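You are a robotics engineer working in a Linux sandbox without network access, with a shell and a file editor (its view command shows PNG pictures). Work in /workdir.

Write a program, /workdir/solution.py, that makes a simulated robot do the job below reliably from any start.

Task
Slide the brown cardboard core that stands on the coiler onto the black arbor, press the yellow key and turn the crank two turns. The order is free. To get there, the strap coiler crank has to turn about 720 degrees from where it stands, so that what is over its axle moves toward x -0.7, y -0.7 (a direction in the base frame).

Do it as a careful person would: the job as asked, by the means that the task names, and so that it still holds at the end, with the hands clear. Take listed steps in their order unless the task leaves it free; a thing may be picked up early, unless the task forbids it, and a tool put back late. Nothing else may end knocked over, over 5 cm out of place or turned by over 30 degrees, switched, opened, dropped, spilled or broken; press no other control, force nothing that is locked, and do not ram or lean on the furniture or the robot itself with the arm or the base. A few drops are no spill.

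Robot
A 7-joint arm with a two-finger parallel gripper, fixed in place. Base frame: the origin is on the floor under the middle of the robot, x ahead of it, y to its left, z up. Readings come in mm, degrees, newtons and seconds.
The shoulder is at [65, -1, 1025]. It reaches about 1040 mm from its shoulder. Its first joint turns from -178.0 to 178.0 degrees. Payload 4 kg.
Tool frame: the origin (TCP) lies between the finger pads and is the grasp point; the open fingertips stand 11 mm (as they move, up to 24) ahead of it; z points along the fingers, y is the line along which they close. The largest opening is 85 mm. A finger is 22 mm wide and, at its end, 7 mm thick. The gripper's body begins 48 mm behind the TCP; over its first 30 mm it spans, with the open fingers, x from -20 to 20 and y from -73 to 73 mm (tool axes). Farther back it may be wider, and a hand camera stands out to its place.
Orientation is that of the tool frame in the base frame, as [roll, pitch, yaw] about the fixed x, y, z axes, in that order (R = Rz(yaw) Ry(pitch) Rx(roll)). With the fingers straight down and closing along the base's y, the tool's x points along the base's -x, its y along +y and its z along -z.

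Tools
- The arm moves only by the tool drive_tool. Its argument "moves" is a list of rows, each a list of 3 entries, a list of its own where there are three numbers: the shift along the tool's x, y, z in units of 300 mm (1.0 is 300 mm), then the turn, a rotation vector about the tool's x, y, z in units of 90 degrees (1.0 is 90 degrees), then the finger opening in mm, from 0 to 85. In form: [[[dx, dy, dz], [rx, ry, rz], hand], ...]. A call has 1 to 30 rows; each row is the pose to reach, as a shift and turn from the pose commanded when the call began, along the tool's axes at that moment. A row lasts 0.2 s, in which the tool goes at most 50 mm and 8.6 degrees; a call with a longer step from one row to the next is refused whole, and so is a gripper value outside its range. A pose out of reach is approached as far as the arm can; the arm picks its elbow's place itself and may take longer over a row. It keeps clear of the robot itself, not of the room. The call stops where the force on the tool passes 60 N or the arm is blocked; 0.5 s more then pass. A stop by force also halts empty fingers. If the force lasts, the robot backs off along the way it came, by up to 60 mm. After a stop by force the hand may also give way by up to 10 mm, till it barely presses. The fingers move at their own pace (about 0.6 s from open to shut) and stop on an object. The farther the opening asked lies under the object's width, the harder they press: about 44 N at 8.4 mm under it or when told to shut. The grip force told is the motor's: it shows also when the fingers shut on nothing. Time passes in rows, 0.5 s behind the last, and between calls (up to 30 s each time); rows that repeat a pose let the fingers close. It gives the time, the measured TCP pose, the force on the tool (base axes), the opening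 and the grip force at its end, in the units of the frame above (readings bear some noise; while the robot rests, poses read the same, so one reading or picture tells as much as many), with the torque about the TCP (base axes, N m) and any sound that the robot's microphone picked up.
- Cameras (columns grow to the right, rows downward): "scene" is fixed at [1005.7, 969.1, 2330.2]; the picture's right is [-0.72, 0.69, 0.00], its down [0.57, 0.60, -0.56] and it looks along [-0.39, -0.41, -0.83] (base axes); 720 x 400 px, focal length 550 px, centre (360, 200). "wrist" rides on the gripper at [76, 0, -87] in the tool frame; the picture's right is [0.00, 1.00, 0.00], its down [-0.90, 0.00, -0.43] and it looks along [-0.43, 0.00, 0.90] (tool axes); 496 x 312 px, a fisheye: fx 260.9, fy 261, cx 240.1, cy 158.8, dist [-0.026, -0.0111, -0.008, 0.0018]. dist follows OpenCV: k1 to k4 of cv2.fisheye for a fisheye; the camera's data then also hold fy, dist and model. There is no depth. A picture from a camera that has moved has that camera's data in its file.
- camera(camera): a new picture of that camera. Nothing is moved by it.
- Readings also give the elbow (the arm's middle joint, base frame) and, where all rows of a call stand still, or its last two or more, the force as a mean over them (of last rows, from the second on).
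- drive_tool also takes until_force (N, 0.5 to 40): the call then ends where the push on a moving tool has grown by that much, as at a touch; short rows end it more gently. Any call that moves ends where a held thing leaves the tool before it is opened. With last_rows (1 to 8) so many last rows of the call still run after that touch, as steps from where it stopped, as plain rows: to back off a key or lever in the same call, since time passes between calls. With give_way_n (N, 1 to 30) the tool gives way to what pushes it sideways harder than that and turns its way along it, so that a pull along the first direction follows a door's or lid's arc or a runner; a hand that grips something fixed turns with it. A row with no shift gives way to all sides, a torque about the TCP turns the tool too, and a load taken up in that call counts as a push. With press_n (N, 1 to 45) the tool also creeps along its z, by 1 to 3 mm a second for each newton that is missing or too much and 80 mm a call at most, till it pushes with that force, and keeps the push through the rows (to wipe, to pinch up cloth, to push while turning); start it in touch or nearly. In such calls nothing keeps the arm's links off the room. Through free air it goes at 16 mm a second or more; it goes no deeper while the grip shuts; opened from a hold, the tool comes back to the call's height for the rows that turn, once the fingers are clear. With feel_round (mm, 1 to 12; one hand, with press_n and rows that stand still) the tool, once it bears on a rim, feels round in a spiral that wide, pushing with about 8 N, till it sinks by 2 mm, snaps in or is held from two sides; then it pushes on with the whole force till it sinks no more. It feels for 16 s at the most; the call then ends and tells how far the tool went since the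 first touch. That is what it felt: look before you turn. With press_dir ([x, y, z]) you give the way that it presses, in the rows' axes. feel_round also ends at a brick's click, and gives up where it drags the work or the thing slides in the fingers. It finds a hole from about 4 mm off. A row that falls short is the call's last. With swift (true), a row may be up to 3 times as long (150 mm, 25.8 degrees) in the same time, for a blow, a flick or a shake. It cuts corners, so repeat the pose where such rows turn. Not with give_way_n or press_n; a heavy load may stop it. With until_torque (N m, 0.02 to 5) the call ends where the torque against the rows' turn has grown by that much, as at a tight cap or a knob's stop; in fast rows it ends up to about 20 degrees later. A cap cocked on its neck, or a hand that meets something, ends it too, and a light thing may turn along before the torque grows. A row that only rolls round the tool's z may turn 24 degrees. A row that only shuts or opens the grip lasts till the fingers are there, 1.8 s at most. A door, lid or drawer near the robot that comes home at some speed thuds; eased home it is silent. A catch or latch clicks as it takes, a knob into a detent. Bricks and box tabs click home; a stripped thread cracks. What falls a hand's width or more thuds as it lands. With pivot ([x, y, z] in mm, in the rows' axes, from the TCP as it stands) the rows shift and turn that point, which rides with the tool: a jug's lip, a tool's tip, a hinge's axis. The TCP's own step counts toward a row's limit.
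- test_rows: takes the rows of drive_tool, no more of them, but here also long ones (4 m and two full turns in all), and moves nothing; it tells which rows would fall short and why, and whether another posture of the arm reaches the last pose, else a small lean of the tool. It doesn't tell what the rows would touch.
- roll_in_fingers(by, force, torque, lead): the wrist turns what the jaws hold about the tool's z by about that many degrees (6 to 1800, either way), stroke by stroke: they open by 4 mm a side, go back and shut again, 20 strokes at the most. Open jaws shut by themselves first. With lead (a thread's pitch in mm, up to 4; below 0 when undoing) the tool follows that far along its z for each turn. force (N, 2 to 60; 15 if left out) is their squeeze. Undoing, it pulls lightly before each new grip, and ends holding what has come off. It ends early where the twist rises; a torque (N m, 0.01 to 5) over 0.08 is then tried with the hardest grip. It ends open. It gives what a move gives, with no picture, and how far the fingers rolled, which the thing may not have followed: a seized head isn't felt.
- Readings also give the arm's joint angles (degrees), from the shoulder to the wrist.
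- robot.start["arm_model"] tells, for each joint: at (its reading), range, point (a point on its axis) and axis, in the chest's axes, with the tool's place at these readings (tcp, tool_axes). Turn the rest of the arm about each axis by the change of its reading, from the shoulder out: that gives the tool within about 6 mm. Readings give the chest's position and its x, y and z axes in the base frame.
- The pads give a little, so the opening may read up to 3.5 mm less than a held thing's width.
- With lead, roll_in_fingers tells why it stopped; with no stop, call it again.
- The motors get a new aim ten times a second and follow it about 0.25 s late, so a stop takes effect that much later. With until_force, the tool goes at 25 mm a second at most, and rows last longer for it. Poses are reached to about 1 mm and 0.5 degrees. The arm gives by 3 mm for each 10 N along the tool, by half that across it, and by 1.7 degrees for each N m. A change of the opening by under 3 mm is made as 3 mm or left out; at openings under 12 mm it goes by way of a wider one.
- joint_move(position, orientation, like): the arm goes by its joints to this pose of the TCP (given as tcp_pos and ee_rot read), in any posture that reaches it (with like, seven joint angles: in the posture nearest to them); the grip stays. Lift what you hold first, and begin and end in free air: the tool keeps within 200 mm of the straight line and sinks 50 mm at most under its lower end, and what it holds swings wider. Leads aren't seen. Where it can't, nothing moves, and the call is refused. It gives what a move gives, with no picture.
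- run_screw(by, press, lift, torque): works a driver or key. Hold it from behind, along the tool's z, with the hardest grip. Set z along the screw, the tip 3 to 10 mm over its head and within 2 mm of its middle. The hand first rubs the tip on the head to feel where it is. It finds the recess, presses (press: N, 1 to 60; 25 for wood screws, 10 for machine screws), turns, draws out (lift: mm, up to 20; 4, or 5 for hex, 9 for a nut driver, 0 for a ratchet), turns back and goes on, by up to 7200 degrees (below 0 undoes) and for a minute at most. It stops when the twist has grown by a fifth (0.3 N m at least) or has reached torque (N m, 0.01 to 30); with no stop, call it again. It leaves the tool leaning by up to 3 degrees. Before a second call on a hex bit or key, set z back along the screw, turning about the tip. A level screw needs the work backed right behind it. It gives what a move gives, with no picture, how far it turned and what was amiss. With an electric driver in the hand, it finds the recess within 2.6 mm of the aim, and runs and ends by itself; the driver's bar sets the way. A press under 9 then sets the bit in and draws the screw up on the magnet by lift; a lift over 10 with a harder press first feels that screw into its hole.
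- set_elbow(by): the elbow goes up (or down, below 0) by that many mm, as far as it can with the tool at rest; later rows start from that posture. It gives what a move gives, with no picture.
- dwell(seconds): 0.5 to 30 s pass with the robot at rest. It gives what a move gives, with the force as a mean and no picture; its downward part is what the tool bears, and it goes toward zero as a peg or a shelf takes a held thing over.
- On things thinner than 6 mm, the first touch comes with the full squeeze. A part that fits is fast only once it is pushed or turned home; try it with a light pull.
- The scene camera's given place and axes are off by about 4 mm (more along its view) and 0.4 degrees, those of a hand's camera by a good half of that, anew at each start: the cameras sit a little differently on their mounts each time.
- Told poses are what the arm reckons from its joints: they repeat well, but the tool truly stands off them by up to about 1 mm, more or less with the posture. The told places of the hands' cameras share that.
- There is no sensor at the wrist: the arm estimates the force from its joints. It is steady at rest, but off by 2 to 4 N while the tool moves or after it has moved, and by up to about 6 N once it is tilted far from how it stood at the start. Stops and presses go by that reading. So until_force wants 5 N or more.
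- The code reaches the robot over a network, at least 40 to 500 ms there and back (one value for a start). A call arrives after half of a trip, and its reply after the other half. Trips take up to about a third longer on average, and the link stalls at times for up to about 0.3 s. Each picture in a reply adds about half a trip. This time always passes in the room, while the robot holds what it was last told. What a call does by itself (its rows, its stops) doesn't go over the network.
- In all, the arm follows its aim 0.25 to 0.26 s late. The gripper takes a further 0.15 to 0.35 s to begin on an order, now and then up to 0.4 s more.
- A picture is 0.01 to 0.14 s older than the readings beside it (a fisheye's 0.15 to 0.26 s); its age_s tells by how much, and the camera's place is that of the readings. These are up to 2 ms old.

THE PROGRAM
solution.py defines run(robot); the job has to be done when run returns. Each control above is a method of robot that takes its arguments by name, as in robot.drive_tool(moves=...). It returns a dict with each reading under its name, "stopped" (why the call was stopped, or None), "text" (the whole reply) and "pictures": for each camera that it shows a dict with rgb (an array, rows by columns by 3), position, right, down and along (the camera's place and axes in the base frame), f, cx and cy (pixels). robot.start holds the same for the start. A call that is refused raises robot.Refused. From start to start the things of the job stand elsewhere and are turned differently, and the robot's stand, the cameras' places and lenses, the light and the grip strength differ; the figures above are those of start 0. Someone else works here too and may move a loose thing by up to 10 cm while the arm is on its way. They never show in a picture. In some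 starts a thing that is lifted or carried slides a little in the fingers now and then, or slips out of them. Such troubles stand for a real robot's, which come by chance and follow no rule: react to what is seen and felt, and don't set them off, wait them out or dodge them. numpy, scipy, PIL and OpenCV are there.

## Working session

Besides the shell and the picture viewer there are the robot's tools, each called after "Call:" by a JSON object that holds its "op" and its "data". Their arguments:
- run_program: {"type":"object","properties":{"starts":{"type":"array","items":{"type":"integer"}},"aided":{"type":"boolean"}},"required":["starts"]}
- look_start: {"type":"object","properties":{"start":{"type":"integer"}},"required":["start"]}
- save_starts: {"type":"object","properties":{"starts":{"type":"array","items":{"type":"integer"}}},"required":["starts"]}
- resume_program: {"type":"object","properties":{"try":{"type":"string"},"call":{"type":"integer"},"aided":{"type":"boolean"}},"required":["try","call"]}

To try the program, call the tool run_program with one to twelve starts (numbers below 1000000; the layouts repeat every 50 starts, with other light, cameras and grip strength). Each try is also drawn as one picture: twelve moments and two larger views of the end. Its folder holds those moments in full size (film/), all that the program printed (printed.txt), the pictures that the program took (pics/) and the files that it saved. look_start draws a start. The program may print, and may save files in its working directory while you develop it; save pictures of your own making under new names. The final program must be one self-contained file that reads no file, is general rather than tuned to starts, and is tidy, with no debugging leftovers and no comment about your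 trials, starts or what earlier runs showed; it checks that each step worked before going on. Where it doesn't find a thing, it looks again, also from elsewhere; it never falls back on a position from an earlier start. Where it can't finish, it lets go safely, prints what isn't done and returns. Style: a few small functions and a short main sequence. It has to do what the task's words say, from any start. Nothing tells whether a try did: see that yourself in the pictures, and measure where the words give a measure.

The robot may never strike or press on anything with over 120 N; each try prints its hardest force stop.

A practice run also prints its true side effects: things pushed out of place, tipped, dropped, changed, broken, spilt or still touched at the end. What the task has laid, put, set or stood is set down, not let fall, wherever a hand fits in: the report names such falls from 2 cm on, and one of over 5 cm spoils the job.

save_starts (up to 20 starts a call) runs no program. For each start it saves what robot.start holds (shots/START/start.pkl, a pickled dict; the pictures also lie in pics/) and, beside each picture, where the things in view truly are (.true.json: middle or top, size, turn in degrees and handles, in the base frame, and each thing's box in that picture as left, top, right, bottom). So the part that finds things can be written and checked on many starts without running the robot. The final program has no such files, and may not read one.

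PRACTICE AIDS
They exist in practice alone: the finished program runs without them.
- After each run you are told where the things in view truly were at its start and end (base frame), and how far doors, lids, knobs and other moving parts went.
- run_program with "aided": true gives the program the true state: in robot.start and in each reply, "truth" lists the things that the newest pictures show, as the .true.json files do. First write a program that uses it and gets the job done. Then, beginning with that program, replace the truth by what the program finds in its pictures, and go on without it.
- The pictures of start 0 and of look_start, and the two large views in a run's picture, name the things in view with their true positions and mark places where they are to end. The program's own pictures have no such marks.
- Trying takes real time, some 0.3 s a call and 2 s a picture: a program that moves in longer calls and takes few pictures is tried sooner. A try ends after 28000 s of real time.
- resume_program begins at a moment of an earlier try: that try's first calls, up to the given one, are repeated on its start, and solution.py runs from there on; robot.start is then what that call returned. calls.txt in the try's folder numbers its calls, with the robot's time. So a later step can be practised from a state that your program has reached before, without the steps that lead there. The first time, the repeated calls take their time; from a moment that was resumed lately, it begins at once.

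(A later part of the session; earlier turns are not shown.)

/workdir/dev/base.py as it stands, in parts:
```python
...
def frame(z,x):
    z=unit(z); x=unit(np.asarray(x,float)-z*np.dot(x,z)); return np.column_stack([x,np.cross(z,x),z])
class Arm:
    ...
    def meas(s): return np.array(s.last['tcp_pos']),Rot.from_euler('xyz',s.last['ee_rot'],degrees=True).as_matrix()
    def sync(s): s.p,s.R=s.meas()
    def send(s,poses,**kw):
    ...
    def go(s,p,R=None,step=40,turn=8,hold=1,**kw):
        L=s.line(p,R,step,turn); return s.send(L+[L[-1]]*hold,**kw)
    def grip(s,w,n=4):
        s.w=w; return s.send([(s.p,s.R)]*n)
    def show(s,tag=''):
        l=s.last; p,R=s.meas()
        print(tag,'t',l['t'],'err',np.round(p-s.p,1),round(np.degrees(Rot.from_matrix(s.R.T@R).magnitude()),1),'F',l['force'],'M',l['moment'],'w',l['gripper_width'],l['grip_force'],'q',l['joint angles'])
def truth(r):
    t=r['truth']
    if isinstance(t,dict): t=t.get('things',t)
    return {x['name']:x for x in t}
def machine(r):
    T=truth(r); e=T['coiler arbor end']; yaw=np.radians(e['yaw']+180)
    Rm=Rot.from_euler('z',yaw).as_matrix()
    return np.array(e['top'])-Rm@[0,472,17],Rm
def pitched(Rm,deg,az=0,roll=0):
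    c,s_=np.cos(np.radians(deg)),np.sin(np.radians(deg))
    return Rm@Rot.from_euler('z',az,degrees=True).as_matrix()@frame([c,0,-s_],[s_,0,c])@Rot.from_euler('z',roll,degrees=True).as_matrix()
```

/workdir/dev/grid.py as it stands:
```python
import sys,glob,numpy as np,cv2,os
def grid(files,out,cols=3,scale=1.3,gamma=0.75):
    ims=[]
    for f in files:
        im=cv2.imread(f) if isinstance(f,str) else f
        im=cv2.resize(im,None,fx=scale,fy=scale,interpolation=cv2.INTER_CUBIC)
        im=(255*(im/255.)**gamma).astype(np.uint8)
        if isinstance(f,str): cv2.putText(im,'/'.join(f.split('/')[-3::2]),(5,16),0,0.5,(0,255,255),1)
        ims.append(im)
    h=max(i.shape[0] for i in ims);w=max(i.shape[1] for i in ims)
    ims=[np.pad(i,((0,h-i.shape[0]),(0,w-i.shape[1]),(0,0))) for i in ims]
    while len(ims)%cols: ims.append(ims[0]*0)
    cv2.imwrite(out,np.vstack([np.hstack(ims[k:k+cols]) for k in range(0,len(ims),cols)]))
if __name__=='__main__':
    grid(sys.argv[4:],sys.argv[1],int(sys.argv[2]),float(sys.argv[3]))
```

View /workdir/pics/g.png

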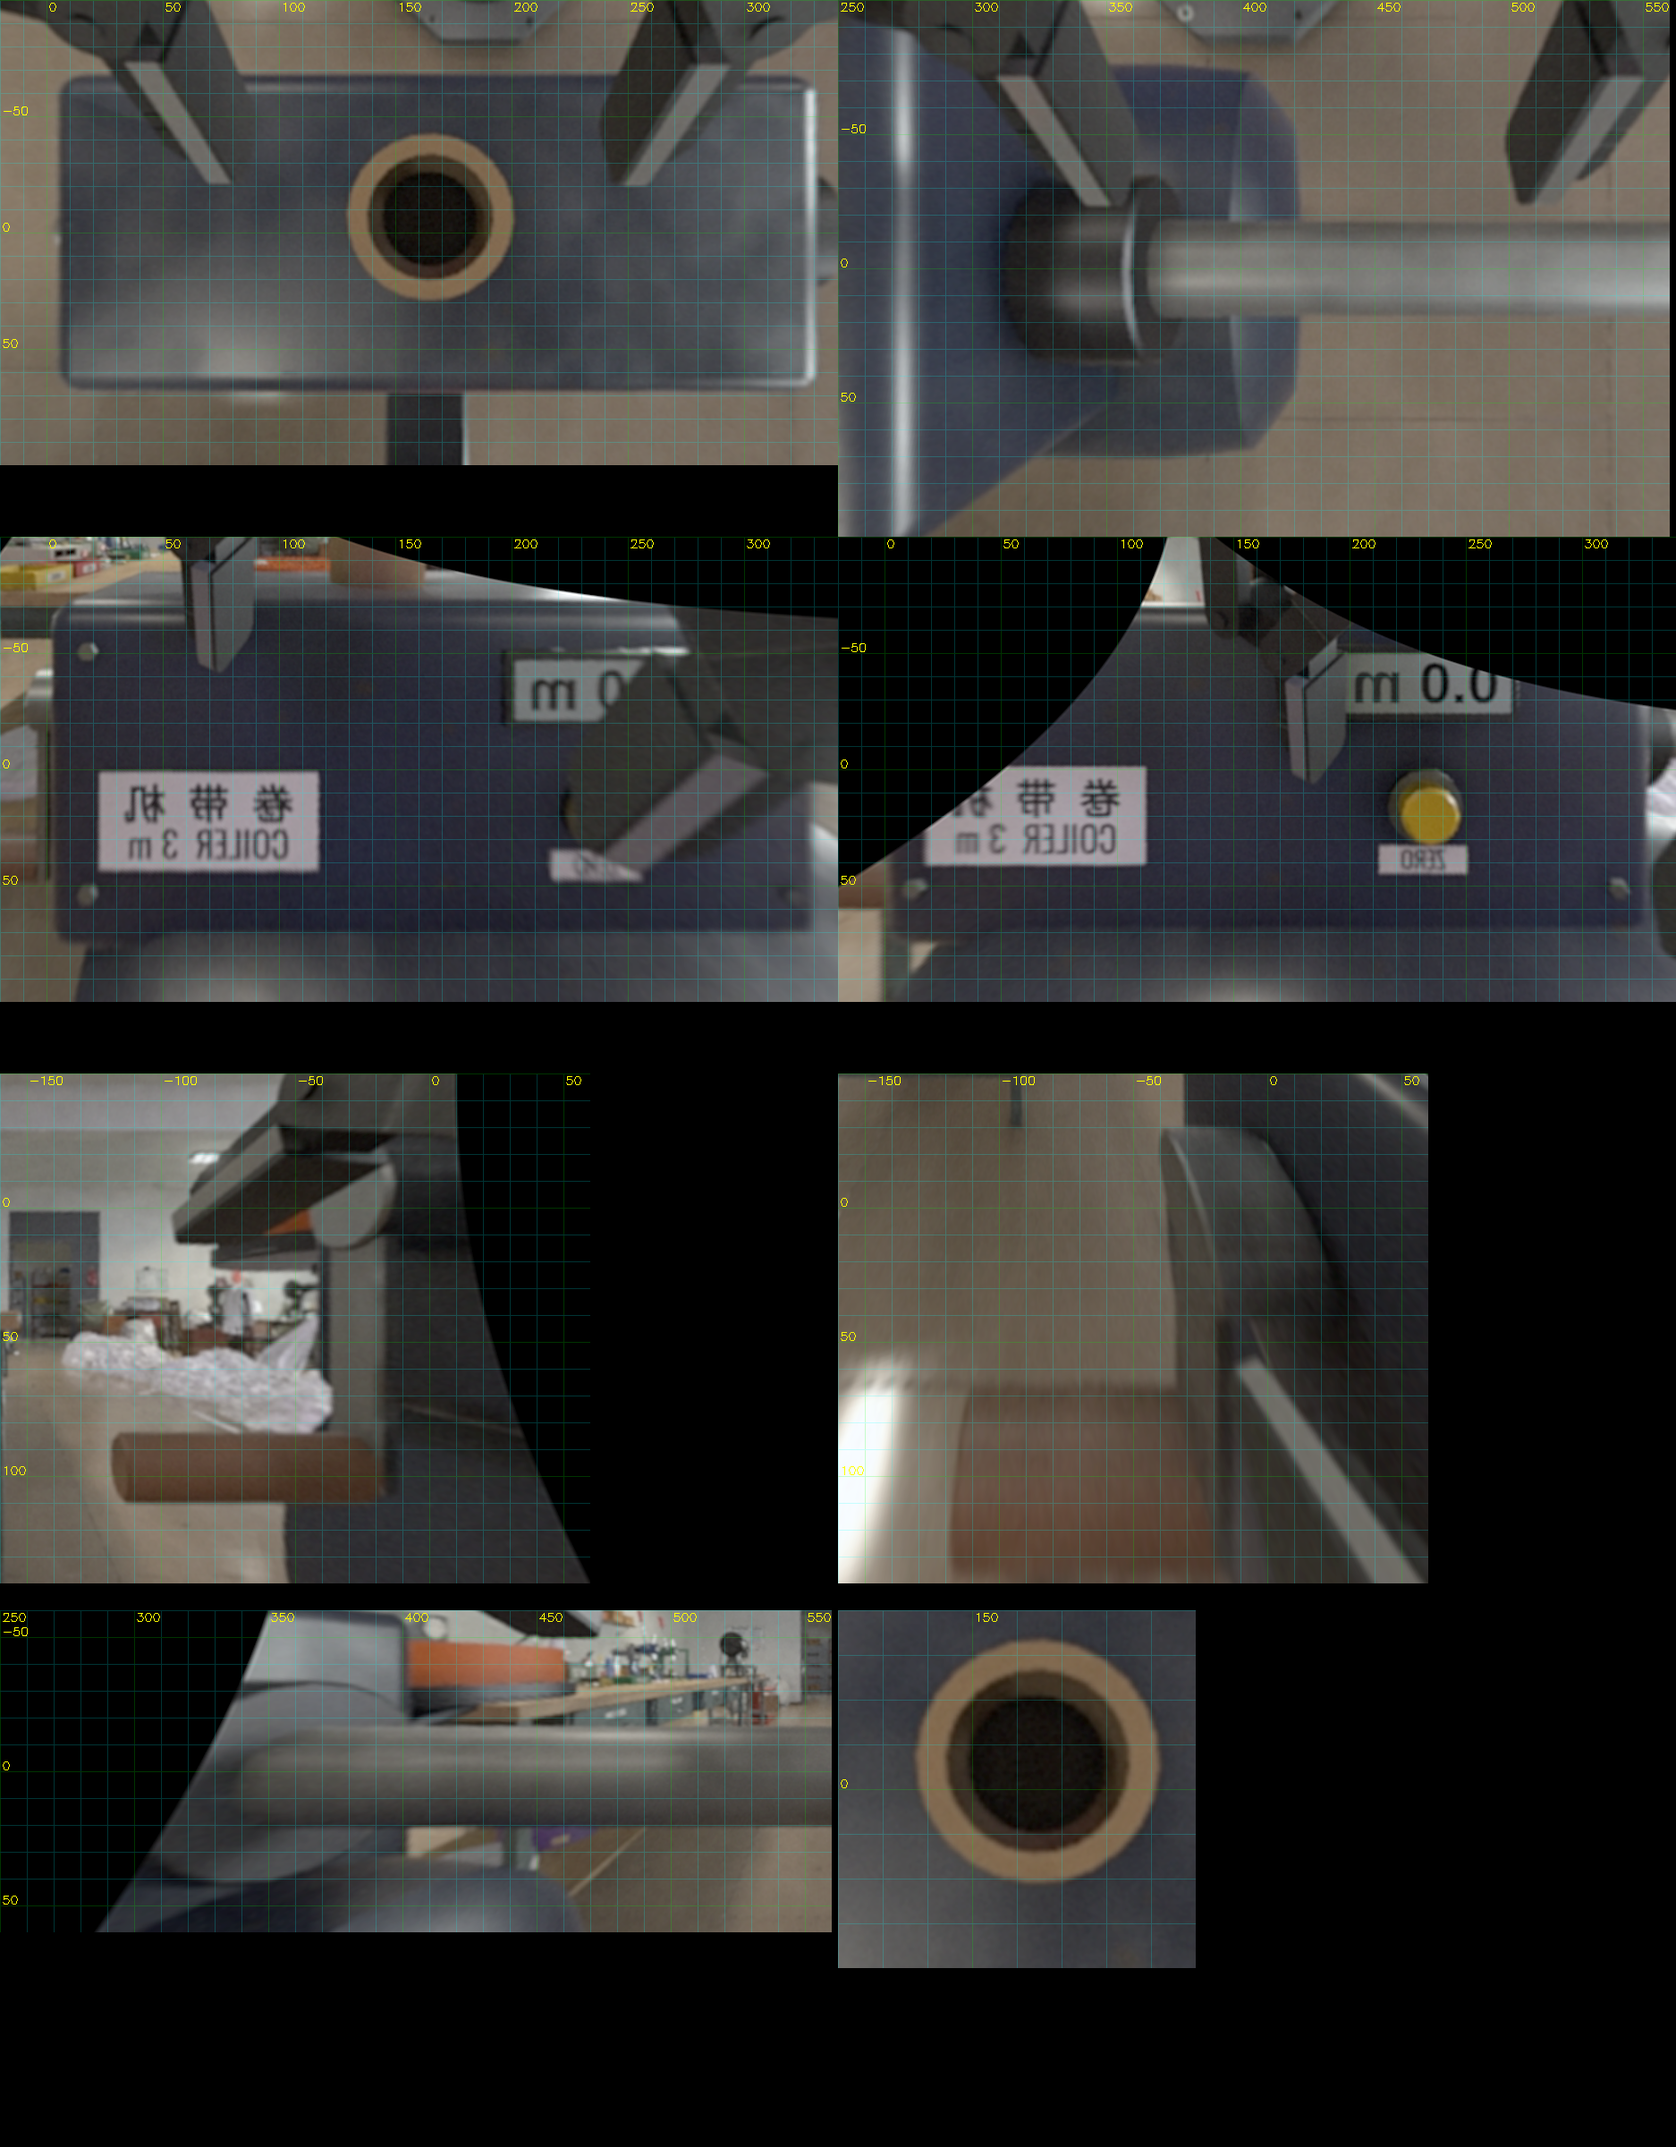

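```bash
cd /workdir; cat dev/base.py > solution.py; cat >> solution.py <<'E'
def run(robot):
    A=Arm(robot); O,Rm=machine(robot.start); W=lambda *v:O+Rm@np.array(v,float)
    R=pitched(Rm,65)
    r=robot.joint_move(position=list(W(-120,200,260)),orientation=list(Rot.from_matrix(R).as_euler('xyz',degrees=True)),like=[45,10,0,90,0,50,0])
    A.last=r; A.sync()
    def state():
        r=robot.camera(camera='scene'); T=truth(r); print({k:v['now'] for k,v in T.items() if 'now' in v})
    R=pitched(Rm,40,0,90)@Rot.from_euler('y',-8,degrees=True).as_matrix()
    print(Rm.T@R)
    H=lambda t:W(95*np.sin(np.radians(t)),-88,-95*np.cos(np.radians(t)))
    A.go(W(-110,-100,160),R); A.show('mid')
    A.w=55
    A.go(H(0)-R[:,2]*70,R); A.show('pre'); robot.camera(camera='wrist')
    A.go(H(0)-R[:,2]*-3,R,step=15,until_force=15); A.show('at')
    A.grip(18,6); A.show('grip'); robot.camera(camera='wrist')
    for k in range(12):
        ok=A.send([(H(k*30+j*7.5)+R[:,2]*3,R) for j in range(1,5)]); A.show(k*30+30); print('  F machine',np.round(Rm.T@A.last['force'],1),np.round(Rm.T@A.last['moment'],2)); state()
        if k%3==2: robot.camera(camera='wrist')
        if not ok: break
E
```

```text
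(no output)
```

Call:
{"op": "run_program", "data": {"starts": [0], "aided": true}}

```text
start 0: the program ran to its end; ended at 40 s after 35 calls; force stops 0; side effects: coiler crank is still touched; picture: runs/007_start0/film.png
truly, at the start (base frame, mm): card core middle [532.0, 365.0, 935.0], turned 12.0 degrees; coiler arbor end top [318.0, 587.0, 857.0], turned -135.0 degrees; strap coiler zero key middle [434.0, 363.0, 825.0], slid to -0.0 (shut 0.0, open 5.0); strap coiler crank middle [681.0, 224.0, 792.0], turned to 0.0 degrees (shut 0.0, open 360.0); strap coiler arbor middle [362.0, 543.0, 840.0], turned to 0.0 degrees (shut 0.0, open 360.0)
truly, at the end (base frame, mm): card core middle [532.0, 365.0, 935.0], turned 12.0 degrees; coiler arbor end top [318.0, 587.0, 857.0], turned -135.0 degrees; strap coiler crank middle [671.0, 214.0, 794.0], turned to 342.7 degrees (shut 0.0, open 360.0); strap coiler roll turntable middle [714.0, 544.0, 852.0], turned to -0.0 degrees (shut 0.0, open 360.0); tape roll middle [714.0, 544.0, 877.0], turned 45.0 degrees
truly, parts that move: strap coiler zero key slides from 0 (shut) to 5 (open) mm: -0 at the start, -0 to -0 on the way, -0 at the end; strap coiler crank turns from 0 (shut) to 360 (open) degrees: 0 at the start, -0.2 to 342.7 on the way, 342.7 at the end; strap coiler arbor turns from 0 (shut) to 360 (open) degrees: 0 at the start, 0 to 0 on the way, 0 at the end; strap coiler roll turntable turns from 0 (shut) to 360 (open) degrees: -0 at the start, -0 to -0 on the way, -0 at the end
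.0}
150 t 26.0 err [ 0.4 -0.4  1.9] 0.4 F [2.5, 1.1, -3.3] M [0.03, -0.12, -0.19] w 23.5 27.2 q [7.9, 46.8, 8.9, 82.0, -77.8, 44.7, 11.6]
  F machine [ 2.5 -1.  -3.3] [-0.06 -0.11 -0.19]
{'strap coiler crank': 144.8, 'strap coiler roll turntable': -0.0}
180 t 27.7 err [2.3 1.4 8.2] 1.2 F [6.4, 1.9, 2.7] M [0.32, -0.06, -0.12] w 22.9 24.5 q [4.4, 41.7, 8.1, 89.3, -78.8, 46.3, 16.9]
  F machine [ 5.9 -3.2  2.7] [ 0.18 -0.27 -0.12]
{'strap coiler crank': 171.9, 'strap coiler roll turntable': -0.0}
210 t 29.6 err [ 0.7 -0.2 16.1] 1.2 F [-1.2, -1.8, 13.5] M [0.35, 0.29, -0.09] w 22.9 24.6 q [0.1, 38.9, 7.6, 96.7, -80.4, 48.1, 24.0]
  F machine [-2.1 -0.4 13.5] [ 0.45 -0.04 -0.09]
{'strap coiler crank': 201.9, 'strap coiler roll turntable': -0.0}
240 t 31.3 err [-1.8 -2.9 11.7] 0.8 F [-7.8, -4.8, 9.3] M [0.47, 0.18, 0.01] w 23.5 27.5 q [-4.0, 40.8, 6.5, 102.8, -84.7, 48.6, 34.9]
  F machine [-8.9  2.1  9.3] [ 0.46 -0.21  0.01]
{'strap coiler crank': 236.1, 'strap coiler roll turntable': -0.0}
270 t 33.0 err [-0.5 -1.9  9.5] 1.0 F [-1.1, -2.6, 7.2] M [0.01, 0.22, 0.18] w 23.2 25.2 q [-5.3, 46.2, 6.4, 105.2, -91.6, 49.0, 45.6]
  F machine [-2.6 -1.1  7.2] [0.16 0.15 0.18]
{'strap coiler crank': 265.6, 'strap coiler roll turntable': -0.0}
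300 t 34.9 err [-0.  -1.8  6.2] 0.5 F [-0.1, -1.2, 5.9] M [-0.16, 0.27, -0.07] w 22.3 21.4 q [-4.6, 52.8, 5.2, 103.2, -96.7, 47.6, 51.2]
  F machine [-0.9 -0.8  5.9] [ 0.08  0.3  -0.07]
{'strap coiler crank': 294.7, 'strap coiler roll turntable': -0.0}
330 t 37.2 err [-1.6 -3.   1.4] 0.2 F [-1.6, -2.7, -4.6] M [0.16, -0.22, -0.09] w 28.7 35.0 q [-2.3, 58.9, 4.0, 97.8, -99.9, 45.6, 52.0]
  F machine [-3.  -0.8 -4.6] [-0.04 -0.27 -0.09]
{'strap coiler crank': 321.8, 'strap coiler roll turntable': -0.0}
STOP t: 39.4
tcp_pos: [710.3, 186.6, 734.1]
ee_rot: [-129.6, 5.7, -39.3]
force: [-0.7, -2.5, 1.4]
moment: [0.07, -0.07, -0.09]
gripper_width: 20.9
grip_force: 4.8
joint angles: [0.6, 63.4, 3.0, 90.6, -100.4, 43.0, 48.0]
elbow: [436.2, -2.0, 1213.0]
joints allow a turn about the tool's z of: [220.0, -130.0]
chest position: [0.1, -0.0, 1024.7]
chest axes: [[1.0, 0.0, 0.0], [0.0, 1.0, 0.0], [0.0, 0.0, 1.0]]
stopped in row 4: the held thing left the tool; the commanded pose is now the measured one
360 t 39.4 err [0. 0. 0.] 0.0 F [-0.7, -2.5, 1.4] M [0.07, -0.07, -0.09] w 20.9 4.8 q [0.6, 63.4, 3.0, 90.6, -100.4, 43.0, 48.0]
  F machine [-2.3 -1.3  1.4] [-0.   -0.1  -0.09]
{'strap coiler crank': 342.7, 'strap coiler roll turntable': -0.0}
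```

```bash
cd /workdir; head -24 runs/007_start0/printed.txt; python3 dev/grid.py pics/g.png 3 1.2 $(ls runs/007_start0/pics/*wrist.png | tail -n +2)
```

```text
[[ 1.06612781e-01 -6.42787610e-01  7.58589351e-01]
 [-9.90268069e-01 -2.54593832e-16  1.39173101e-01]
 [-8.94587449e-02 -7.66044443e-01 -6.36532045e-01]]
mid t 9.0 err [-0.7 -1.9  0.5] 0.3 F [-1.1, -1.0, 1.5] M [-0.18, 0.1, -0.09] w 85.3 0.1 q [-4.2, 29.8, 11.2, 98.2, -70.0, 55.9, 16.1]
pre t 11.0 err [-1.6 -1.8 -0.3] 0.2 F [-0.4, -2.1, 1.6] M [-0.01, 0.06, -0.11] w 55.1 0.2 q [-3.7, 54.9, 3.7, 97.8, -94.3, 45.1, 46.5]
at t 15.0 err [-0.7 -1.7 -0.2] 0.3 F [0.5, -0.4, 1.3] M [-0.16, 0.16, -0.1] w 55.1 0.0 q [0.6, 62.4, 1.9, 90.0, -98.5, 41.3, 46.3]
grip t 17.4 err [-0.5 -1.4  1.4] 0.2 F [1.2, 0.7, 3.5] M [-0.13, -0.07, -0.36] w 23.2 26.0 q [0.5, 62.3, 1.8, 90.0, -98.6, 41.3, 46.4]
30 t 19.1 err [-2.1 -3.2 -5.2] 0.4 F [0.2, -3.3, -6.8] M [-0.06, 0.07, 0.02] w 21.5 20.5 q [3.9, 63.8, 2.0, 82.6, -94.4, 39.0, 37.0]
  F machine [-2.2 -2.5 -6.8] [0.01 0.09 0.02]
{'strap coiler crank': 26.2, 'strap coiler roll turntable': -0.0}
60 t 20.8 err [ 0.6 -0.5  1.1] 0.3 F [1.3, 0.1, -7.7] M [-0.16, -0.27, -0.35] w 23.2 25.5 q [7.2, 61.8, 3.6, 76.7, -87.9, 38.7, 25.1]
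  F machine [ 1.  -0.8 -7.7] [-0.3  -0.08 -0.35]
{'strap coiler crank': 60.3, 'strap coiler roll turntable': -0.0}
90 t 22.5 err [-1.3 -2.2 -0.6] 0.5 F [-0.4, -3.1, -8.5] M [0.25, -0.27, -0.14] w 23.2 26.1 q [8.6, 58.0, 5.4, 75.1, -82.8, 39.9, 16.8]
  F machine [-2.5 -1.9 -8.5] [-0.01 -0.37 -0.14]
{'strap coiler crank': 88.1, 'strap coiler roll turntable': -0.0}
120 t 24.4 err [-0.7 -2.   0.6] 0.2 F [1.9, -0.8, -6.0] M [0.16, -0.07, 0.02] w 21.5 20.1 q [9.7, 52.6, 8.5, 76.8, -79.3, 42.8, 11.3]
  F machine [ 0.8 -1.9 -6. ] [ 0.06 -0.16  0.02]
{'strap coiler crank': 118.0, 'strap coiler roll turntable': -0.0}
150 t 26.0 err [ 0.4 -0.4  1.9] 0.4 F [2.5, 1.1, -3.3] M [0.03, -0.12, -0.19] w 23.5 27.2 q [7.9, 46.8, 8.9, 82.0, -77.8, 44.7, 11.6]
  F machine [ 2.5 -1.  -3.3] [-0.06 -0.11 -0.19]
{'strap coiler crank': 144.8, 'strap coiler roll turntable': -0.0}
180 t 27.7 err [2.3 1.4 8.2] 1.2 F [6.4, 1.9, 2.7] M [0.32, -0.06, -0.12] w 22.9 24.5 q [4.4, 41.7, 8.1, 89.3, -78.8, 46.3, 16.9]
  F machine [ 5.9 -3.2  2.7] [ 0.18 -0.27 -0.12]
```

View /workdir/pics/g.png

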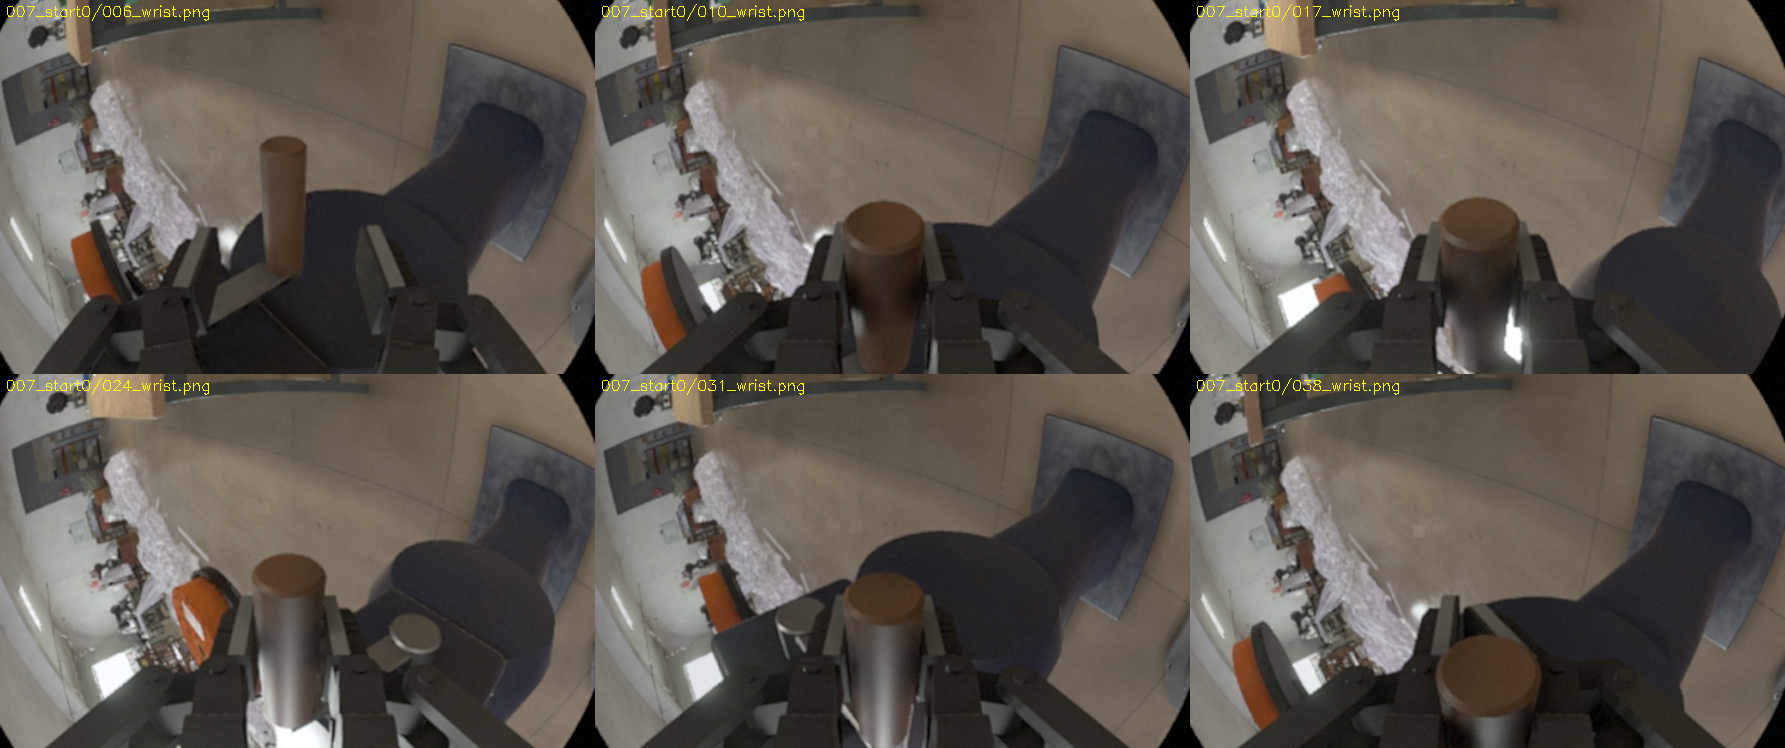

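```bash
cd /workdir; cat > dev/reach.py <<'E'
import sys;sys.path.insert(0,'dev')
from base import *; import kin
I=np.eye(3)
SH=[(-598,240),(-598,190),(-648,140),(-698,140),(-698,240),(-680,282),(-630,182),(-630,282)]
def dist(p,R): return [np.linalg.norm(np.array(p)-310*R[:,2]-[s[0],s[1],185]) for s in SH]
H=lambda t:np.array([95*np.sin(np.radians(t)),-88,-95*np.cos(np.radians(t))])
for beta in(0,6):
  print('beta',beta)
  for phi in(60,50,45,40,20,0,-10,-20):
    R=pitched(I,phi,0,90)@Rot.from_euler('y',-beta,degrees=True).as_matrix()
    print(phi,' '.join('%d-%d'%(min(dist(H(t),R)),max(dist(H(t),R))) for t in range(0,360,45)))
print('key')
for phi in(0,10,20,30,40,50):
  print(phi,' '.join('az%d:%d'%(az,min(dist(np.array([-83-30,232,-15])-24*pitched(I,phi,az)[:,2],pitched(I,phi,az)))) for az in(-45,-30,-15,0,15,30,45)))
print('core')
for phi in(12,20):
  for h in (0,60):
    for az in(-45,-30,0,30,45):
      print(phi,h,az,[round(min(dist([-45,a,100+h],pitched(I,phi,az)))) for a in(30,100,167,230,300)],[round(max(dist([45,a,100+h],pitched(I,phi,az)))) for a in(30,300)])
E
python3 dev/reach.py
cat dev/base.py > solution.py; cat >> solution.py <<'E'
def run(robot):
    A=Arm(robot); O,Rm=machine(robot.start); W=lambda *v:O+Rm@np.array(v,float)
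    R=pitched(Rm,65)
    r=robot.joint_move(position=list(W(-120,200,260)),orientation=list(Rot.from_matrix(R).as_euler('xyz',degrees=True)),like=[45,10,0,90,0,50,0])
    A.last=r; A.sync()
    def state():
        r=robot.camera(camera='scene'); T=truth(r); return T.get('strap coiler crank',{}).get('now')
    G=lambda phi:pitched(Rm,phi,0,90)@Rot.from_euler('y',-5,degrees=True).as_matrix()
    H=lambda t:W(95*np.sin(np.radians(t)),-88,-95*np.cos(np.radians(t)))
    R=G(45)
    A.go(W(-110,-100,160),R); A.show('mid')
    A.w=48
    A.go(H(0)-R[:,2]*70,R); A.show('pre')
    A.go(H(0),R,step=15,until_force=15); A.show('at')
    th=0
    for k in range(16):
        A.grip(0,1); A.show('grip')
        to=45*(k+1); d=to-th; n=int(np.ceil(d/7))
        ok=A.send([(H(th+d*j/n),G(45-d*j/n)) for j in range(1,n+1)]); A.show(to)
        p,_=A.meas(); q=Rm.T@(p-O); est=to+(np.degrees(np.arctan2(q[0],-q[2]))-to+180)%360-180
        print('  est',round(est,1),'r',round(np.hypot(q[0],q[2]),1),'true',state(),'F machine',np.round(Rm.T@A.last['force'],1),np.round(Rm.T@A.last['moment'],2))
        if not ok: break
        A.grip(48,1); th=est
        A.go(H(th),G(45),hold=0); print('  after release',state())
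        if k%4==3: robot.camera(camera='wrist')
E
```

```text
beta 0
60 523-642 581-698 611-726 600-714 552-666 491-607 453-573 467-588
50 487-608 542-661 569-686 555-671 507-624 448-567 415-537 432-555
45 473-594 526-645 550-668 535-652 487-604 429-549 398-521 418-541
40 462-582 512-632 533-652 516-635 468-587 412-533 384-507 407-529
20 449-564 488-605 494-614 466-587 414-536 367-490 355-478 394-511
0 488-593 516-625 508-622 466-584 410-530 373-492 381-496 434-540
-10 523-623 548-652 533-643 486-601 428-545 396-510 412-521 470-570
-20 566-661 587-687 568-674 516-628 458-571 429-538 452-554 512-607
beta 6
60 541-662 598-716 627-744 616-732 569-685 510-628 474-595 488-610
50 508-629 560-680 586-705 573-690 526-644 470-589 438-560 455-578
45 494-615 545-665 568-687 553-672 507-625 451-572 422-545 442-564
40 483-604 532-652 552-672 535-655 488-608 435-557 409-532 431-553
20 471-587 508-626 515-635 487-609 437-560 390-516 378-505 417-536
0 508-615 536-646 527-643 487-606 434-555 394-518 402-522 453-564
-10 542-644 566-672 552-664 506-622 451-569 417-535 432-545 487-592
-20 583-680 604-706 585-694 535-648 479-593 449-562 470-577 529-627
key
0 az-45:391 az-30:321 az-15:269 az0:250 az15:261 az30:306 az45:373
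10 az-45:366 az-30:291 az-15:232 az0:211 az15:223 az30:274 az45:346
20 az-45:349 az-30:273 az-15:213 az0:191 az15:204 az30:256 az45:330
30 az-45:344 az-30:273 az-15:218 az0:198 az15:210 az30:258 az45:325
40 az-45:350 az-30:289 az-15:245 az0:229 az15:239 az30:277 az45:334
50 az-45:367 az-30:320 az-15:287 az0:276 az15:283 az30:311 az45:355
core
12 0 -45 [339, 347, 368, 396, 436] [539, 648]
12 0 -30 [291, 291, 302, 324, 360] [484, 573]
12 0 0 [297, 266, 252, 251, 258] [492, 468]
12 0 30 [426, 378, 339, 312, 294] [614, 489]
12 0 45 [505, 456, 414, 381, 355] [692, 551]
12 60 -45 [341, 349, 369, 397, 438] [540, 649]
12 60 -30 [293, 293, 303, 325, 361] [486, 574]
12 60 0 [299, 268, 254, 253, 260] [493, 470]
12 60 30 [428, 380, 341, 314, 296] [615, 491]
12 60 45 [506, 457, 415, 383, 357] [693, 552]
20 0 -45 [348, 354, 372, 399, 438] [546, 650]
20 0 -30 [302, 302, 310, 331, 365] [495, 579]
20 0 0 [307, 278, 264, 263, 269] [502, 480]
20 0 30 [429, 383, 345, 319, 304] [618, 499]
20 0 45 [505, 457, 416, 385, 361] [693, 557]
20 60 -45 [356, 362, 380, 407, 445] [552, 655]
20 60 -30 [312, 311, 320, 340, 373] [502, 584]
20 60 0 [317, 288, 275, 274, 280] [508, 486]
20 60 30 [436, 391, 354, 329, 313] [623, 505]
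20 60 45 [511, 463, 424, 393, 369] [697, 562]
```

Call:
{"op": "run_program", "data": {"starts": [0,14], "aided": true}}

```text
start 0: the program ran to its end; ended at 147 s after 104 calls; force stops 0; side effects: none; picture: runs/008_start0/film.png
truly, at the start (base frame, mm): card core middle [532.0, 365.0, 935.0], turned 12.0 degrees; coiler arbor end top [318.0, 587.0, 857.0], turned -135.0 degrees; strap coiler zero key middle [434.0, 363.0, 825.0], slid to -0.0 (shut 0.0, open 5.0); strap coiler crank middle [681.0, 224.0, 792.0], turned to 0.0 degrees (shut 0.0, open 360.0); strap coiler arbor middle [362.0, 543.0, 840.0], turned to 0.0 degrees (shut 0.0, open 360.0)
truly, at the end (base frame, mm): card core middle [532.0, 365.0, 935.0], turned 12.0 degrees; coiler arbor end top [318.0, 587.0, 857.0], turned -135.0 degrees; strap coiler crank middle [681.0, 223.0, 792.0], turned to 719.3 degrees (shut 0.0, open 360.0); strap coiler roll turntable middle [714.0, 544.0, 852.0], turned to -0.0 degrees (shut 0.0, open 360.0); tape roll middle [714.0, 544.0, 877.0], turned 45.0 degrees
truly, parts that move: strap coiler zero key slides from 0 (shut) to 5 (open) mm: -0 at the start, -0 to -0 on the way, -0 at the end; strap coiler crank turns from 0 (shut) to 360 (open) degrees: 0 at the start, -0.1 to 719.3 on the way, 719.3 at the end; strap coiler arbor turns from 0 (shut) to 360 (open) degrees: 0 at the start, 0 to 0 on the way, 0 at the end; strap coiler roll turntable turns from 0 (shut) to 360 (open) degrees: -0 at the start, -0 to -0 on the way, -0 at the end
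.8, 79.3, -82.3, 31.4, 21.5]
450 t 92.9 err [ 0.1 -0.2 -0.3] 0.4 F [3.1, -3.0, -5.0] M [0.1, 0.31, 0.32] w 23.5 43.3 q [-3.7, 77.1, -10.1, 82.4, -125.5, 71.3, 79.8]
  est 449.8 r 95.0 true 449.6 F machine [ 0.1 -4.3 -5. ] [0.29 0.15 0.32]
  after release 449.6
grip t 99.3 err [-0.2  0.7  0. ] 0.1 F [-0.2, -2.9, 1.9] M [0.14, 0.11, 0.22] w 23.5 44.5 q [13.2, 56.4, 9.8, 73.6, -74.5, 37.7, 4.6]
495 t 101.6 err [ 1.3  1.3 -1.3] 0.4 F [4.3, -0.1, -0.8] M [-0.3, 0.23, -0.21] w 23.5 43.5 q [-6.1, 66.6, -10.4, 91.8, -124.3, 69.4, 78.1]
  est 493.7 r 95.4 true 493.6 F machine [ 3.  -3.1 -0.8] [-0.05  0.37 -0.21]
  after release 493.6
grip t 108.0 err [-0.5  0.6  0.5] 0.3 F [0.5, -1.3, 1.8] M [0.31, -0.13, -0.02] w 23.5 43.9 q [12.7, 48.4, 11.5, 77.4, -70.2, 41.4, 0.3]
540 t 110.3 err [1.1 1.6 0.3] 0.3 F [6.4, 0.6, 2.3] M [-0.33, 0.31, 0.02] w 23.5 43.6 q [-8.9, 61.2, -4.8, 102.3, -122.0, 78.9, 78.7]
  est 538.9 r 95.3 true 538.6 F machine [ 4.9 -4.1  2.3] [-0.01  0.45  0.02]
  after release 538.6
grip t 117.0 err [-0.   0.4  0.5] 0.2 F [2.4, -2.4, 1.4] M [0.3, -0.02, 0.19] w 23.5 43.9 q [11.1, 40.6, 15.2, 88.1, -73.1, 45.1, 7.4]
585 t 119.3 err [0.7 0.3 1.6] 0.8 F [2.5, -2.2, 4.7] M [-0.2, -0.06, 0.11] w 23.5 44.2 q [-13.9, 63.8, -1.3, 108.8, -116.8, 87.5, 84.4]
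  est 584.0 r 95.7 true 583.8 F machine [ 0.2 -3.3  4.7] [-0.18  0.1   0.11]
  after release 583.9
grip t 125.7 err [-0.4  0.2 -0.3] 0.1 F [-0.7, -0.4, 1.0] M [-0.12, -0.28, -0.35] w 23.5 42.8 q [5.9, 38.3, 14.6, 99.7, -79.5, 45.7, 22.2]
630 t 128.0 err [-0.  -0.6  1.3] 0.8 F [0.3, -2.3, 4.3] M [-0.2, -0.05, 0.25] w 23.5 43.9 q [-16.3, 73.2, 0.1, 106.8, -113.9, 91.8, 90.3]
  est 629.2 r 95.5 true 629.3 F machine [-1.4 -1.8  4.3] [-0.18  0.11  0.25]
  after release 629.3
grip t 133.3 err [-0.1  0.5 -0.2] 0.1 F [1.6, -1.4, 0.3] M [0.04, -0.24, -0.13] w 23.5 43.6 q [0.1, 43.9, 9.5, 105.3, -89.0, 43.2, 38.8]
675 t 135.5 err [-0.3 -0.6  1. ] 0.6 F [-0.3, -4.9, 3.0] M [0.23, -0.12, 0.17] w 23.5 43.6 q [-15.5, 82.5, -3.3, 97.6, -115.1, 88.4, 91.8]
  est 674.3 r 94.8 true 674.5 F machine [-3.7 -3.3  3. ] [ 0.08 -0.25  0.17]
  after release 674.5
grip t 141.3 err [-0.2  0.5  0.3] 0.1 F [1.3, 1.4, 2.4] M [-0.32, 0.01, -0.57] w 23.5 43.5 q [-1.3, 53.3, 3.8, 101.6, -97.2, 38.8, 48.0]
720 t 143.4 err [-0.9 -1.1  0.3] 0.3 F [-2.2, -3.9, 3.4] M [-0.59, -0.12, 0.26] w 23.5 43.6 q [-10.9, 86.6, -7.1, 87.0, -119.1, 81.5, 88.2]
  est 719.1 r 94.7 true 719.3 F machine [-4.3 -1.2  3.4] [-0.5   0.33  0.26]
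  after release 719.3

start 14: the program ran to its end; ended at 150 s after 104 calls; force stops 0; side effects: none; picture: runs/008_start14/film.png
truly, at the start (base frame, mm): card core middle [765.0, -32.0, 935.0], turned -110.0 degrees; coiler arbor end top [740.0, 190.0, 857.0], turned 180.0 degrees; strap coiler zero key middle [663.0, -50.0, 825.0], slid to -0.0 (shut 0.0, open 5.0); strap coiler crank middle [740.0, -324.0, 792.0], turned to 0.0 degrees (shut 0.0, open 360.0)
truly, at the end (base frame, mm): card core middle [765.0, -32.0, 935.0], turned -110.0 degrees; coiler arbor end top [740.0, 190.0, 857.0], turned 180.0 degrees; strap coiler zero key middle [663.0, -50.0, 825.0], slid to -0.0 (shut 0.0, open 5.0); strap coiler crank middle [740.0, -324.0, 792.0], turned to 720.6 degrees (shut 0.0, open 360.0); strap coiler roll turntable middle [990.0, -120.0, 852.0], turned to -0.0 degrees (shut 0.0, open 360.0); tape roll middle [990.0, -120.0, 877.0], turned 0.0 degrees
truly, parts that move: strap coiler zero key slides from 0 (shut) to 5 (open) mm: -0 at the start, -0 to -0 on the way, -0 at the end; strap coiler crank turns from 0 (shut) to 360 (open) degrees: 0 at the start, 0 to 720.6 on the way, 720.6 at the end; strap coiler arbor turns from 0 (shut) to 360 (open) degrees: 0 at the start, 0 to 0 on the way, 0 at the end; strap coiler roll turntable turns from 0 (shut) to 360 (open) degrees: -0 at the start, -0 to -0 on the way, -0 at the end
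5]
450 t 95.9 err [-1.4 -2.7 -0.4] 0.6 F [3.0, 0.1, -8.7] M [0.01, -0.34, -0.01] w 23.7 32.2 q [-42.8, 83.7, -5.0, 58.3, -125.7, 64.3, 63.9]
  est 449.8 r 93.6 true 449.8 F machine [ 3.   0.1 -8.7] [ 0.01 -0.34 -0.01]
  after release 450.0
grip t 102.4 err [-0.8 -2.1  1.2] 0.2 F [2.2, 0.0, 2.3] M [-0.13, 0.71, -0.02] w 23.7 31.5 q [-27.7, 69.7, 25.5, 44.0, -72.9, 50.1, -16.6]
495 t 104.7 err [ 0.7 -2.6 -2.3] 0.5 F [8.7, -1.2, -5.2] M [-0.06, -0.33, -0.3] w 23.7 32.0 q [-43.4, 72.2, -2.3, 70.3, -125.5, 64.3, 62.0]
  est 493.7 r 93.9 true 493.1 F machine [ 8.7 -1.2 -5.2] [-0.06 -0.33 -0.3 ]
  after release 493.4
grip t 110.6 err [-1.  -1.4  1.3] 0.3 F [1.0, 0.7, -0.3] M [-0.09, 0.31, -0.34] w 23.7 32.1 q [-27.8, 61.5, 25.5, 50.2, -70.2, 52.8, -17.0]
540 t 112.9 err [ 0.7 -1.4  0.1] 0.5 F [9.0, -0.1, -4.1] M [0.05, -0.24, -0.03] w 23.7 32.0 q [-47.6, 65.8, -1.1, 83.6, -124.4, 72.3, 66.2]
  est 539.6 r 95.1 true 538.1 F machine [ 9.  -0.1 -4.1] [ 0.05 -0.24 -0.03]
  after release 538.1
grip t 118.9 err [-0.1 -1.   2.4] 0.5 F [3.7, -0.5, 1.6] M [-0.09, 0.26, -0.03] w 23.7 31.7 q [-29.1, 51.9, 25.0, 66.0, -72.3, 52.9, -6.7]
585 t 121.2 err [-0.7 -1.5  2.5] 0.6 F [3.1, -0.4, 1.2] M [-0.06, -0.39, 0.11] w 23.7 32.0 q [-50.9, 65.8, 2.9, 92.5, -122.2, 81.4, 70.7]
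  est 584.3 r 97.3 true 582.7 F machine [ 3.1 -0.4  1.2] [-0.06 -0.39  0.11]
  after release 582.7
grip t 127.2 err [-1.2 -0.9  2.5] 0.5 F [1.3, -0.6, 1.5] M [-0.28, -0.15, 0.18] w 23.7 32.0 q [-32.4, 47.8, 23.3, 80.6, -77.7, 51.4, 8.2]
630 t 129.5 err [-2.5 -1.4  1.7] 0.5 F [0.7, 1.5, 1.9] M [-0.16, -0.35, 0.12] w 23.7 31.8 q [-53.2, 74.2, 3.7, 91.2, -120.8, 86.8, 76.0]
  est 629.0 r 97.5 true 628.9 F machine [0.7 1.5 1.9] [-0.16 -0.35  0.12]
  after release 629.0
grip t 135.2 err [-1.4 -1.6  1.3] 0.1 F [1.5, 0.4, -0.6] M [-0.31, -0.19, -0.14] w 23.7 31.9 q [-37.7, 51.5, 17.1, 86.7, -83.6, 47.4, 21.8]
675 t 137.3 err [-2.9 -2.2  1.5] 0.7 F [-1.0, 3.2, -0.5] M [-0.29, -0.24, 0.11] w 23.7 31.7 q [-53.4, 83.9, -0.8, 81.4, -121.3, 83.0, 78.2]
  est 673.1 r 96.1 true 674.0 F machine [-1.   3.2 -0.5] [-0.29 -0.24  0.11]
  after release 674.0
grip t 143.1 err [-1.1 -1.5  1.1] 0.3 F [1.1, 0.3, -1.7] M [-0.22, -0.02, 0.03] w 23.7 31.2 q [-39.2, 59.4, 11.2, 82.6, -87.5, 41.9, 27.0]
720 t 145.2 err [-2.9 -2.  -0.1] 0.5 F [-2.4, 3.7, 0.0] M [-0.34, -0.12, 0.02] w 23.7 31.8 q [-50.3, 90.6, -5.7, 66.7, -121.8, 74.9, 74.6]
  est 718.3 r 95.1 true 720.5 F machine [-2.4  3.7  0. ] [-0.34 -0.12  0.02]
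  after release 720.6
```

```bash
cd /workdir; cat dev/base.py > solution.py; cat >> solution.py <<'E'
def run(robot):
    A=Arm(robot); O,Rm=machine(robot.start); W=lambda *v:O+Rm@np.array(v,float)
    R=pitched(Rm,65)
    r=robot.joint_move(position=list(W(-100,220,260)),orientation=list(Rot.from_matrix(R).as_euler('xyz',degrees=True)),like=[45,10,0,90,0,50,0])
    A.last=r; A.sync(); A.go(A.p,hold=1)
    def pic(tag,cam='wrist'):
        r=robot.camera(camera=cam); A.show(tag); return truth(r)
    core=np.array(pic('over')['card core']['centre'])
    R=pitched(Rm,15,-40)
    A.go(core+[0,0,90]-R[:,2]*40,R); pic('pre0')
    A.go(core+[0,0,10]-R[:,2]*55,R); core=np.array(pic('pre')['card core']['centre'])
    A.go(core+[0,0,3],R,step=15,until_force=8); pic('at'); pic('at','scene')
    A.grip(48,1); pic('grip')
    A.go(A.p+[0,0,70],step=20); pic('lift')
    ph=np.radians(15); e=np.radians(20)
    d=Rm@[np.cos(e),0,-np.sin(e)]; a=Rm[:,1]
    Ri=frame(d*np.cos(ph)-a*np.sin(ph),a); y=Ri[:,1]
    A.go(W(-60,470,160),Ri); pic('mid')
    A.go(W(0,520,0)-d*70,Ri); pic('A')
    A.go(W(0,560,0)-d*75,Ri); pic('A2')
    A.go(W(0,605,0)-d*75,Ri); pic('B')
    A.go(W(0,605,0)-d*45+y*45,Ri); pic('C')
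    A.go(W(0,605,0)-d*45-y*45,Ri); pic('D')
    A.go(W(0,605,0)+a*3,Ri); T=pic('pre'); print(T.get('card core'), Rm.T@(T['card core']['centre']-O))
    A.go(W(0,468,0),Ri,step=10,until_force=8); T=pic('in'); print(Rm.T@(T['card core']['centre']-O),Rm.T@(A.meas()[0]-O))
    A.grip(85,1); pic('open')
    A.go(A.p-d*90,step=25); pic('back')
    Rk=pitched(Rm,8,-40,-90)
    tip=Rk@[-11,0,24]; print(Rm.T@tip)
    A.w=0
    A.go(W(-150,330,20),Rk); pic('mid')
    A.go(W(-83-25,232,-15)-tip,Rk); pic('prekey')
    A.go(W(-83+12,232,-15)-tip,Rk,step=4,until_force=25); T=pic('key'); print(T.get('strap coiler zero key'),Rm.T@(A.meas()[0]+tip-O)); pic('key','scene')
    A.go(W(-83-40,232,-15)-tip,Rk); pic('off')
E
```

```text
(no output)
```

Call:
{"op": "run_program", "data": {"starts": [5], "aided": true}}

```text
start 5: the program ran to its end; ended at 74 s after 43 calls; force stops 0; side effects: none; picture: runs/009_start5/film.png
truly, at the start (base frame, mm): card core middle [418.0, 590.0, 935.0], turned -172.0 degrees; coiler arbor end top [318.0, 728.0, 857.0], turned -135.0 degrees; strap coiler zero key middle [434.0, 504.0, 825.0], slid to -0.0 (shut 0.0, open 5.0); strap coiler crank middle [681.0, 365.0, 792.0], turned to 0.0 degrees (shut 0.0, open 360.0)
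truly, at the end (base frame, mm): card core middle [321.0, 726.0, 837.0], turned -135.0 degrees; coiler arbor end top [318.0, 728.0, 857.0], turned -135.0 degrees; strap coiler zero key middle [434.0, 504.0, 825.0], slid to -0.0 (shut 0.0, open 5.0); strap coiler crank middle [681.0, 365.0, 792.0], turned to 0.0 degrees (shut 0.0, open 360.0); strap coiler arbor middle [362.0, 685.0, 840.0], turned to 0.0 degrees (shut 0.0, open 360.0); strap coiler roll turntable middle [714.0, 686.0, 852.0], turned to -0.0 degrees (shut 0.0, open 360.0); tape roll middle [714.0, 686.0, 877.0], turned 45.0 degrees
truly, parts that move: strap coiler zero key slides from 0 (shut) to 5 (open) mm: -0 at the start, -0 to 3.7 on the way, -0 at the end; strap coiler crank turns from 0 (shut) to 360 (open) degrees: 0 at the start, 0 to 0 on the way, 0 at the end; strap coiler arbor turns from 0 (shut) to 360 (open) degrees: 0 at the start, 0 to 0 on the way, 0 at the end; strap coiler roll turntable turns from 0 (shut) to 360 (open) degrees: -0 at the start, -0 to -0 on the way, -0 at the end
, 12.9, 48.7, 70.0, 58.5, -17.6]
D t 45.2 err [ 0.7  0.2 -1.2] 0.3 F [-1.4, 2.9, -3.7] M [0.54, 0.04, -0.56] w 50.8 7.2 q [107.1, 78.1, 14.7, 51.9, 71.5, 57.7, -27.9]
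pre t 47.5 err [ 0.7 -0.6 -1.1] 0.4 F [-0.8, 2.8, -2.8] M [0.32, 0.14, -0.61] w 50.8 6.7 q [101.4, 80.5, 13.0, 39.0, 69.2, 58.1, -16.4]
{'name': 'card core', 'centre': [225.0, 822.0, 839.0], 'size': [52.0, 52.0, 50.0], 'yaw': -137.0, 'tilt': 91, 'foot_top_z': [803.0, 874.0]} [  0.70710678 604.22896808  -1.        ]
in t 55.0 err [ 0.5 -0.8 -0.4] 0.3 F [-1.9, 3.4, -3.6] M [0.55, 0.14, -0.75] w 50.8 6.2 q [101.5, 68.9, 23.6, 74.8, 85.1, 41.6, -44.7]
[  2.12132034 468.46446609  -2.        ] [-2.12132034e-01  4.67120963e+02 -4.00000000e-01]
open t 57.6 err [ 0.5 -0.8 -0.6] 0.4 F [-2.0, 3.4, -3.5] M [0.57, 0.13, -0.76] w 85.2 0.1 q [101.5, 68.9, 23.6, 74.7, 85.1, 41.6, -44.6]
back t 60.4 err [ 0.6 -0.5 -1. ] 0.3 F [-1.6, 3.9, -3.1] M [0.51, 0.0, -0.65] w 85.2 0.1 q [108.7, 60.7, 21.8, 89.5, 88.1, 46.5, -51.9]
[ 11.13548072 -23.70325795  -3.34015442]
mid t 63.1 err [ 0.2 -1.   0.3] 0.5 F [-0.7, 3.5, -4.1] M [0.32, -0.1, -0.7] w 0.0 20.0 q [107.5, 67.0, 18.5, 93.3, 75.2, 68.7, -65.7]
prekey t 65.7 err [ 0.5 -0.7 -0.4] 0.5 F [-1.3, 3.9, -4.9] M [0.37, -0.18, -0.66] w 0.0 20.0 q [101.8, 70.7, 22.0, 98.3, 83.8, 61.7, -75.8]
STOP t: 69.7
tcp_pos: [400.9, 509.4, 828.2]
ee_rot: [98.1, 0.5, 94.2]
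force: [-4.1, 2.4, -3.5]
moment: [0.42, -0.14, -0.65]
gripper_width: 0.0
grip_force: 15.9
joint angles: [99.8, 71.5, 22.0, 93.5, 83.0, 61.8, -71.6]
elbow: [-2.0, 395.0, 1156.1]
joints allow a turn about the tool's z of: [100.0, -240.0]
chest position: [-0.0, -0.1, 1025.0]
chest axes: [[1.0, 0.0, 0.0001], [0.0, 1.0, 0.0], [-0.0001, 0.0, 1.0]]
heard: click
stopped in row 11: the force on the tool changed by as much as was asked; the commanded pose now lies on the row's line, as far along as the tool got
key t 69.7 err [0. 0. 0.] 0.0 F [-4.1, 2.4, -3.5] M [0.42, -0.14, -0.65] w 0.0 15.9 q [99.8, 71.5, 22.0, 93.5, 83.0, 61.8, -71.6]
{'name': 'strap coiler zero key', 'centre': [436.0, 507.0, 825.0], 'handles': [[432.0, 502.0, 825.0]], 'moves': 'slides', 'axis': [0.71, 0.71, 0.0], 'now': 3.7, 'shut_open': [0.0, 5.0]} [-84.81890948 235.10404752 -15.14015442]
key t 69.7 err [0. 0. 0.] 0.0 F [-4.1, 2.4, -3.5] M [0.42, -0.14, -0.65] w 0.0 15.9 q [99.8, 71.5, 22.0, 93.5, 83.0, 61.8, -71.6]
off t 72.6 err [ 1.9  0.7 -0.5] 0.4 F [0.4, 4.0, -4.9] M [0.34, -0.11, -0.64] w 0.0 20.0 q [102.9, 70.3, 21.7, 100.9, 84.5, 62.0, -78.5]
```

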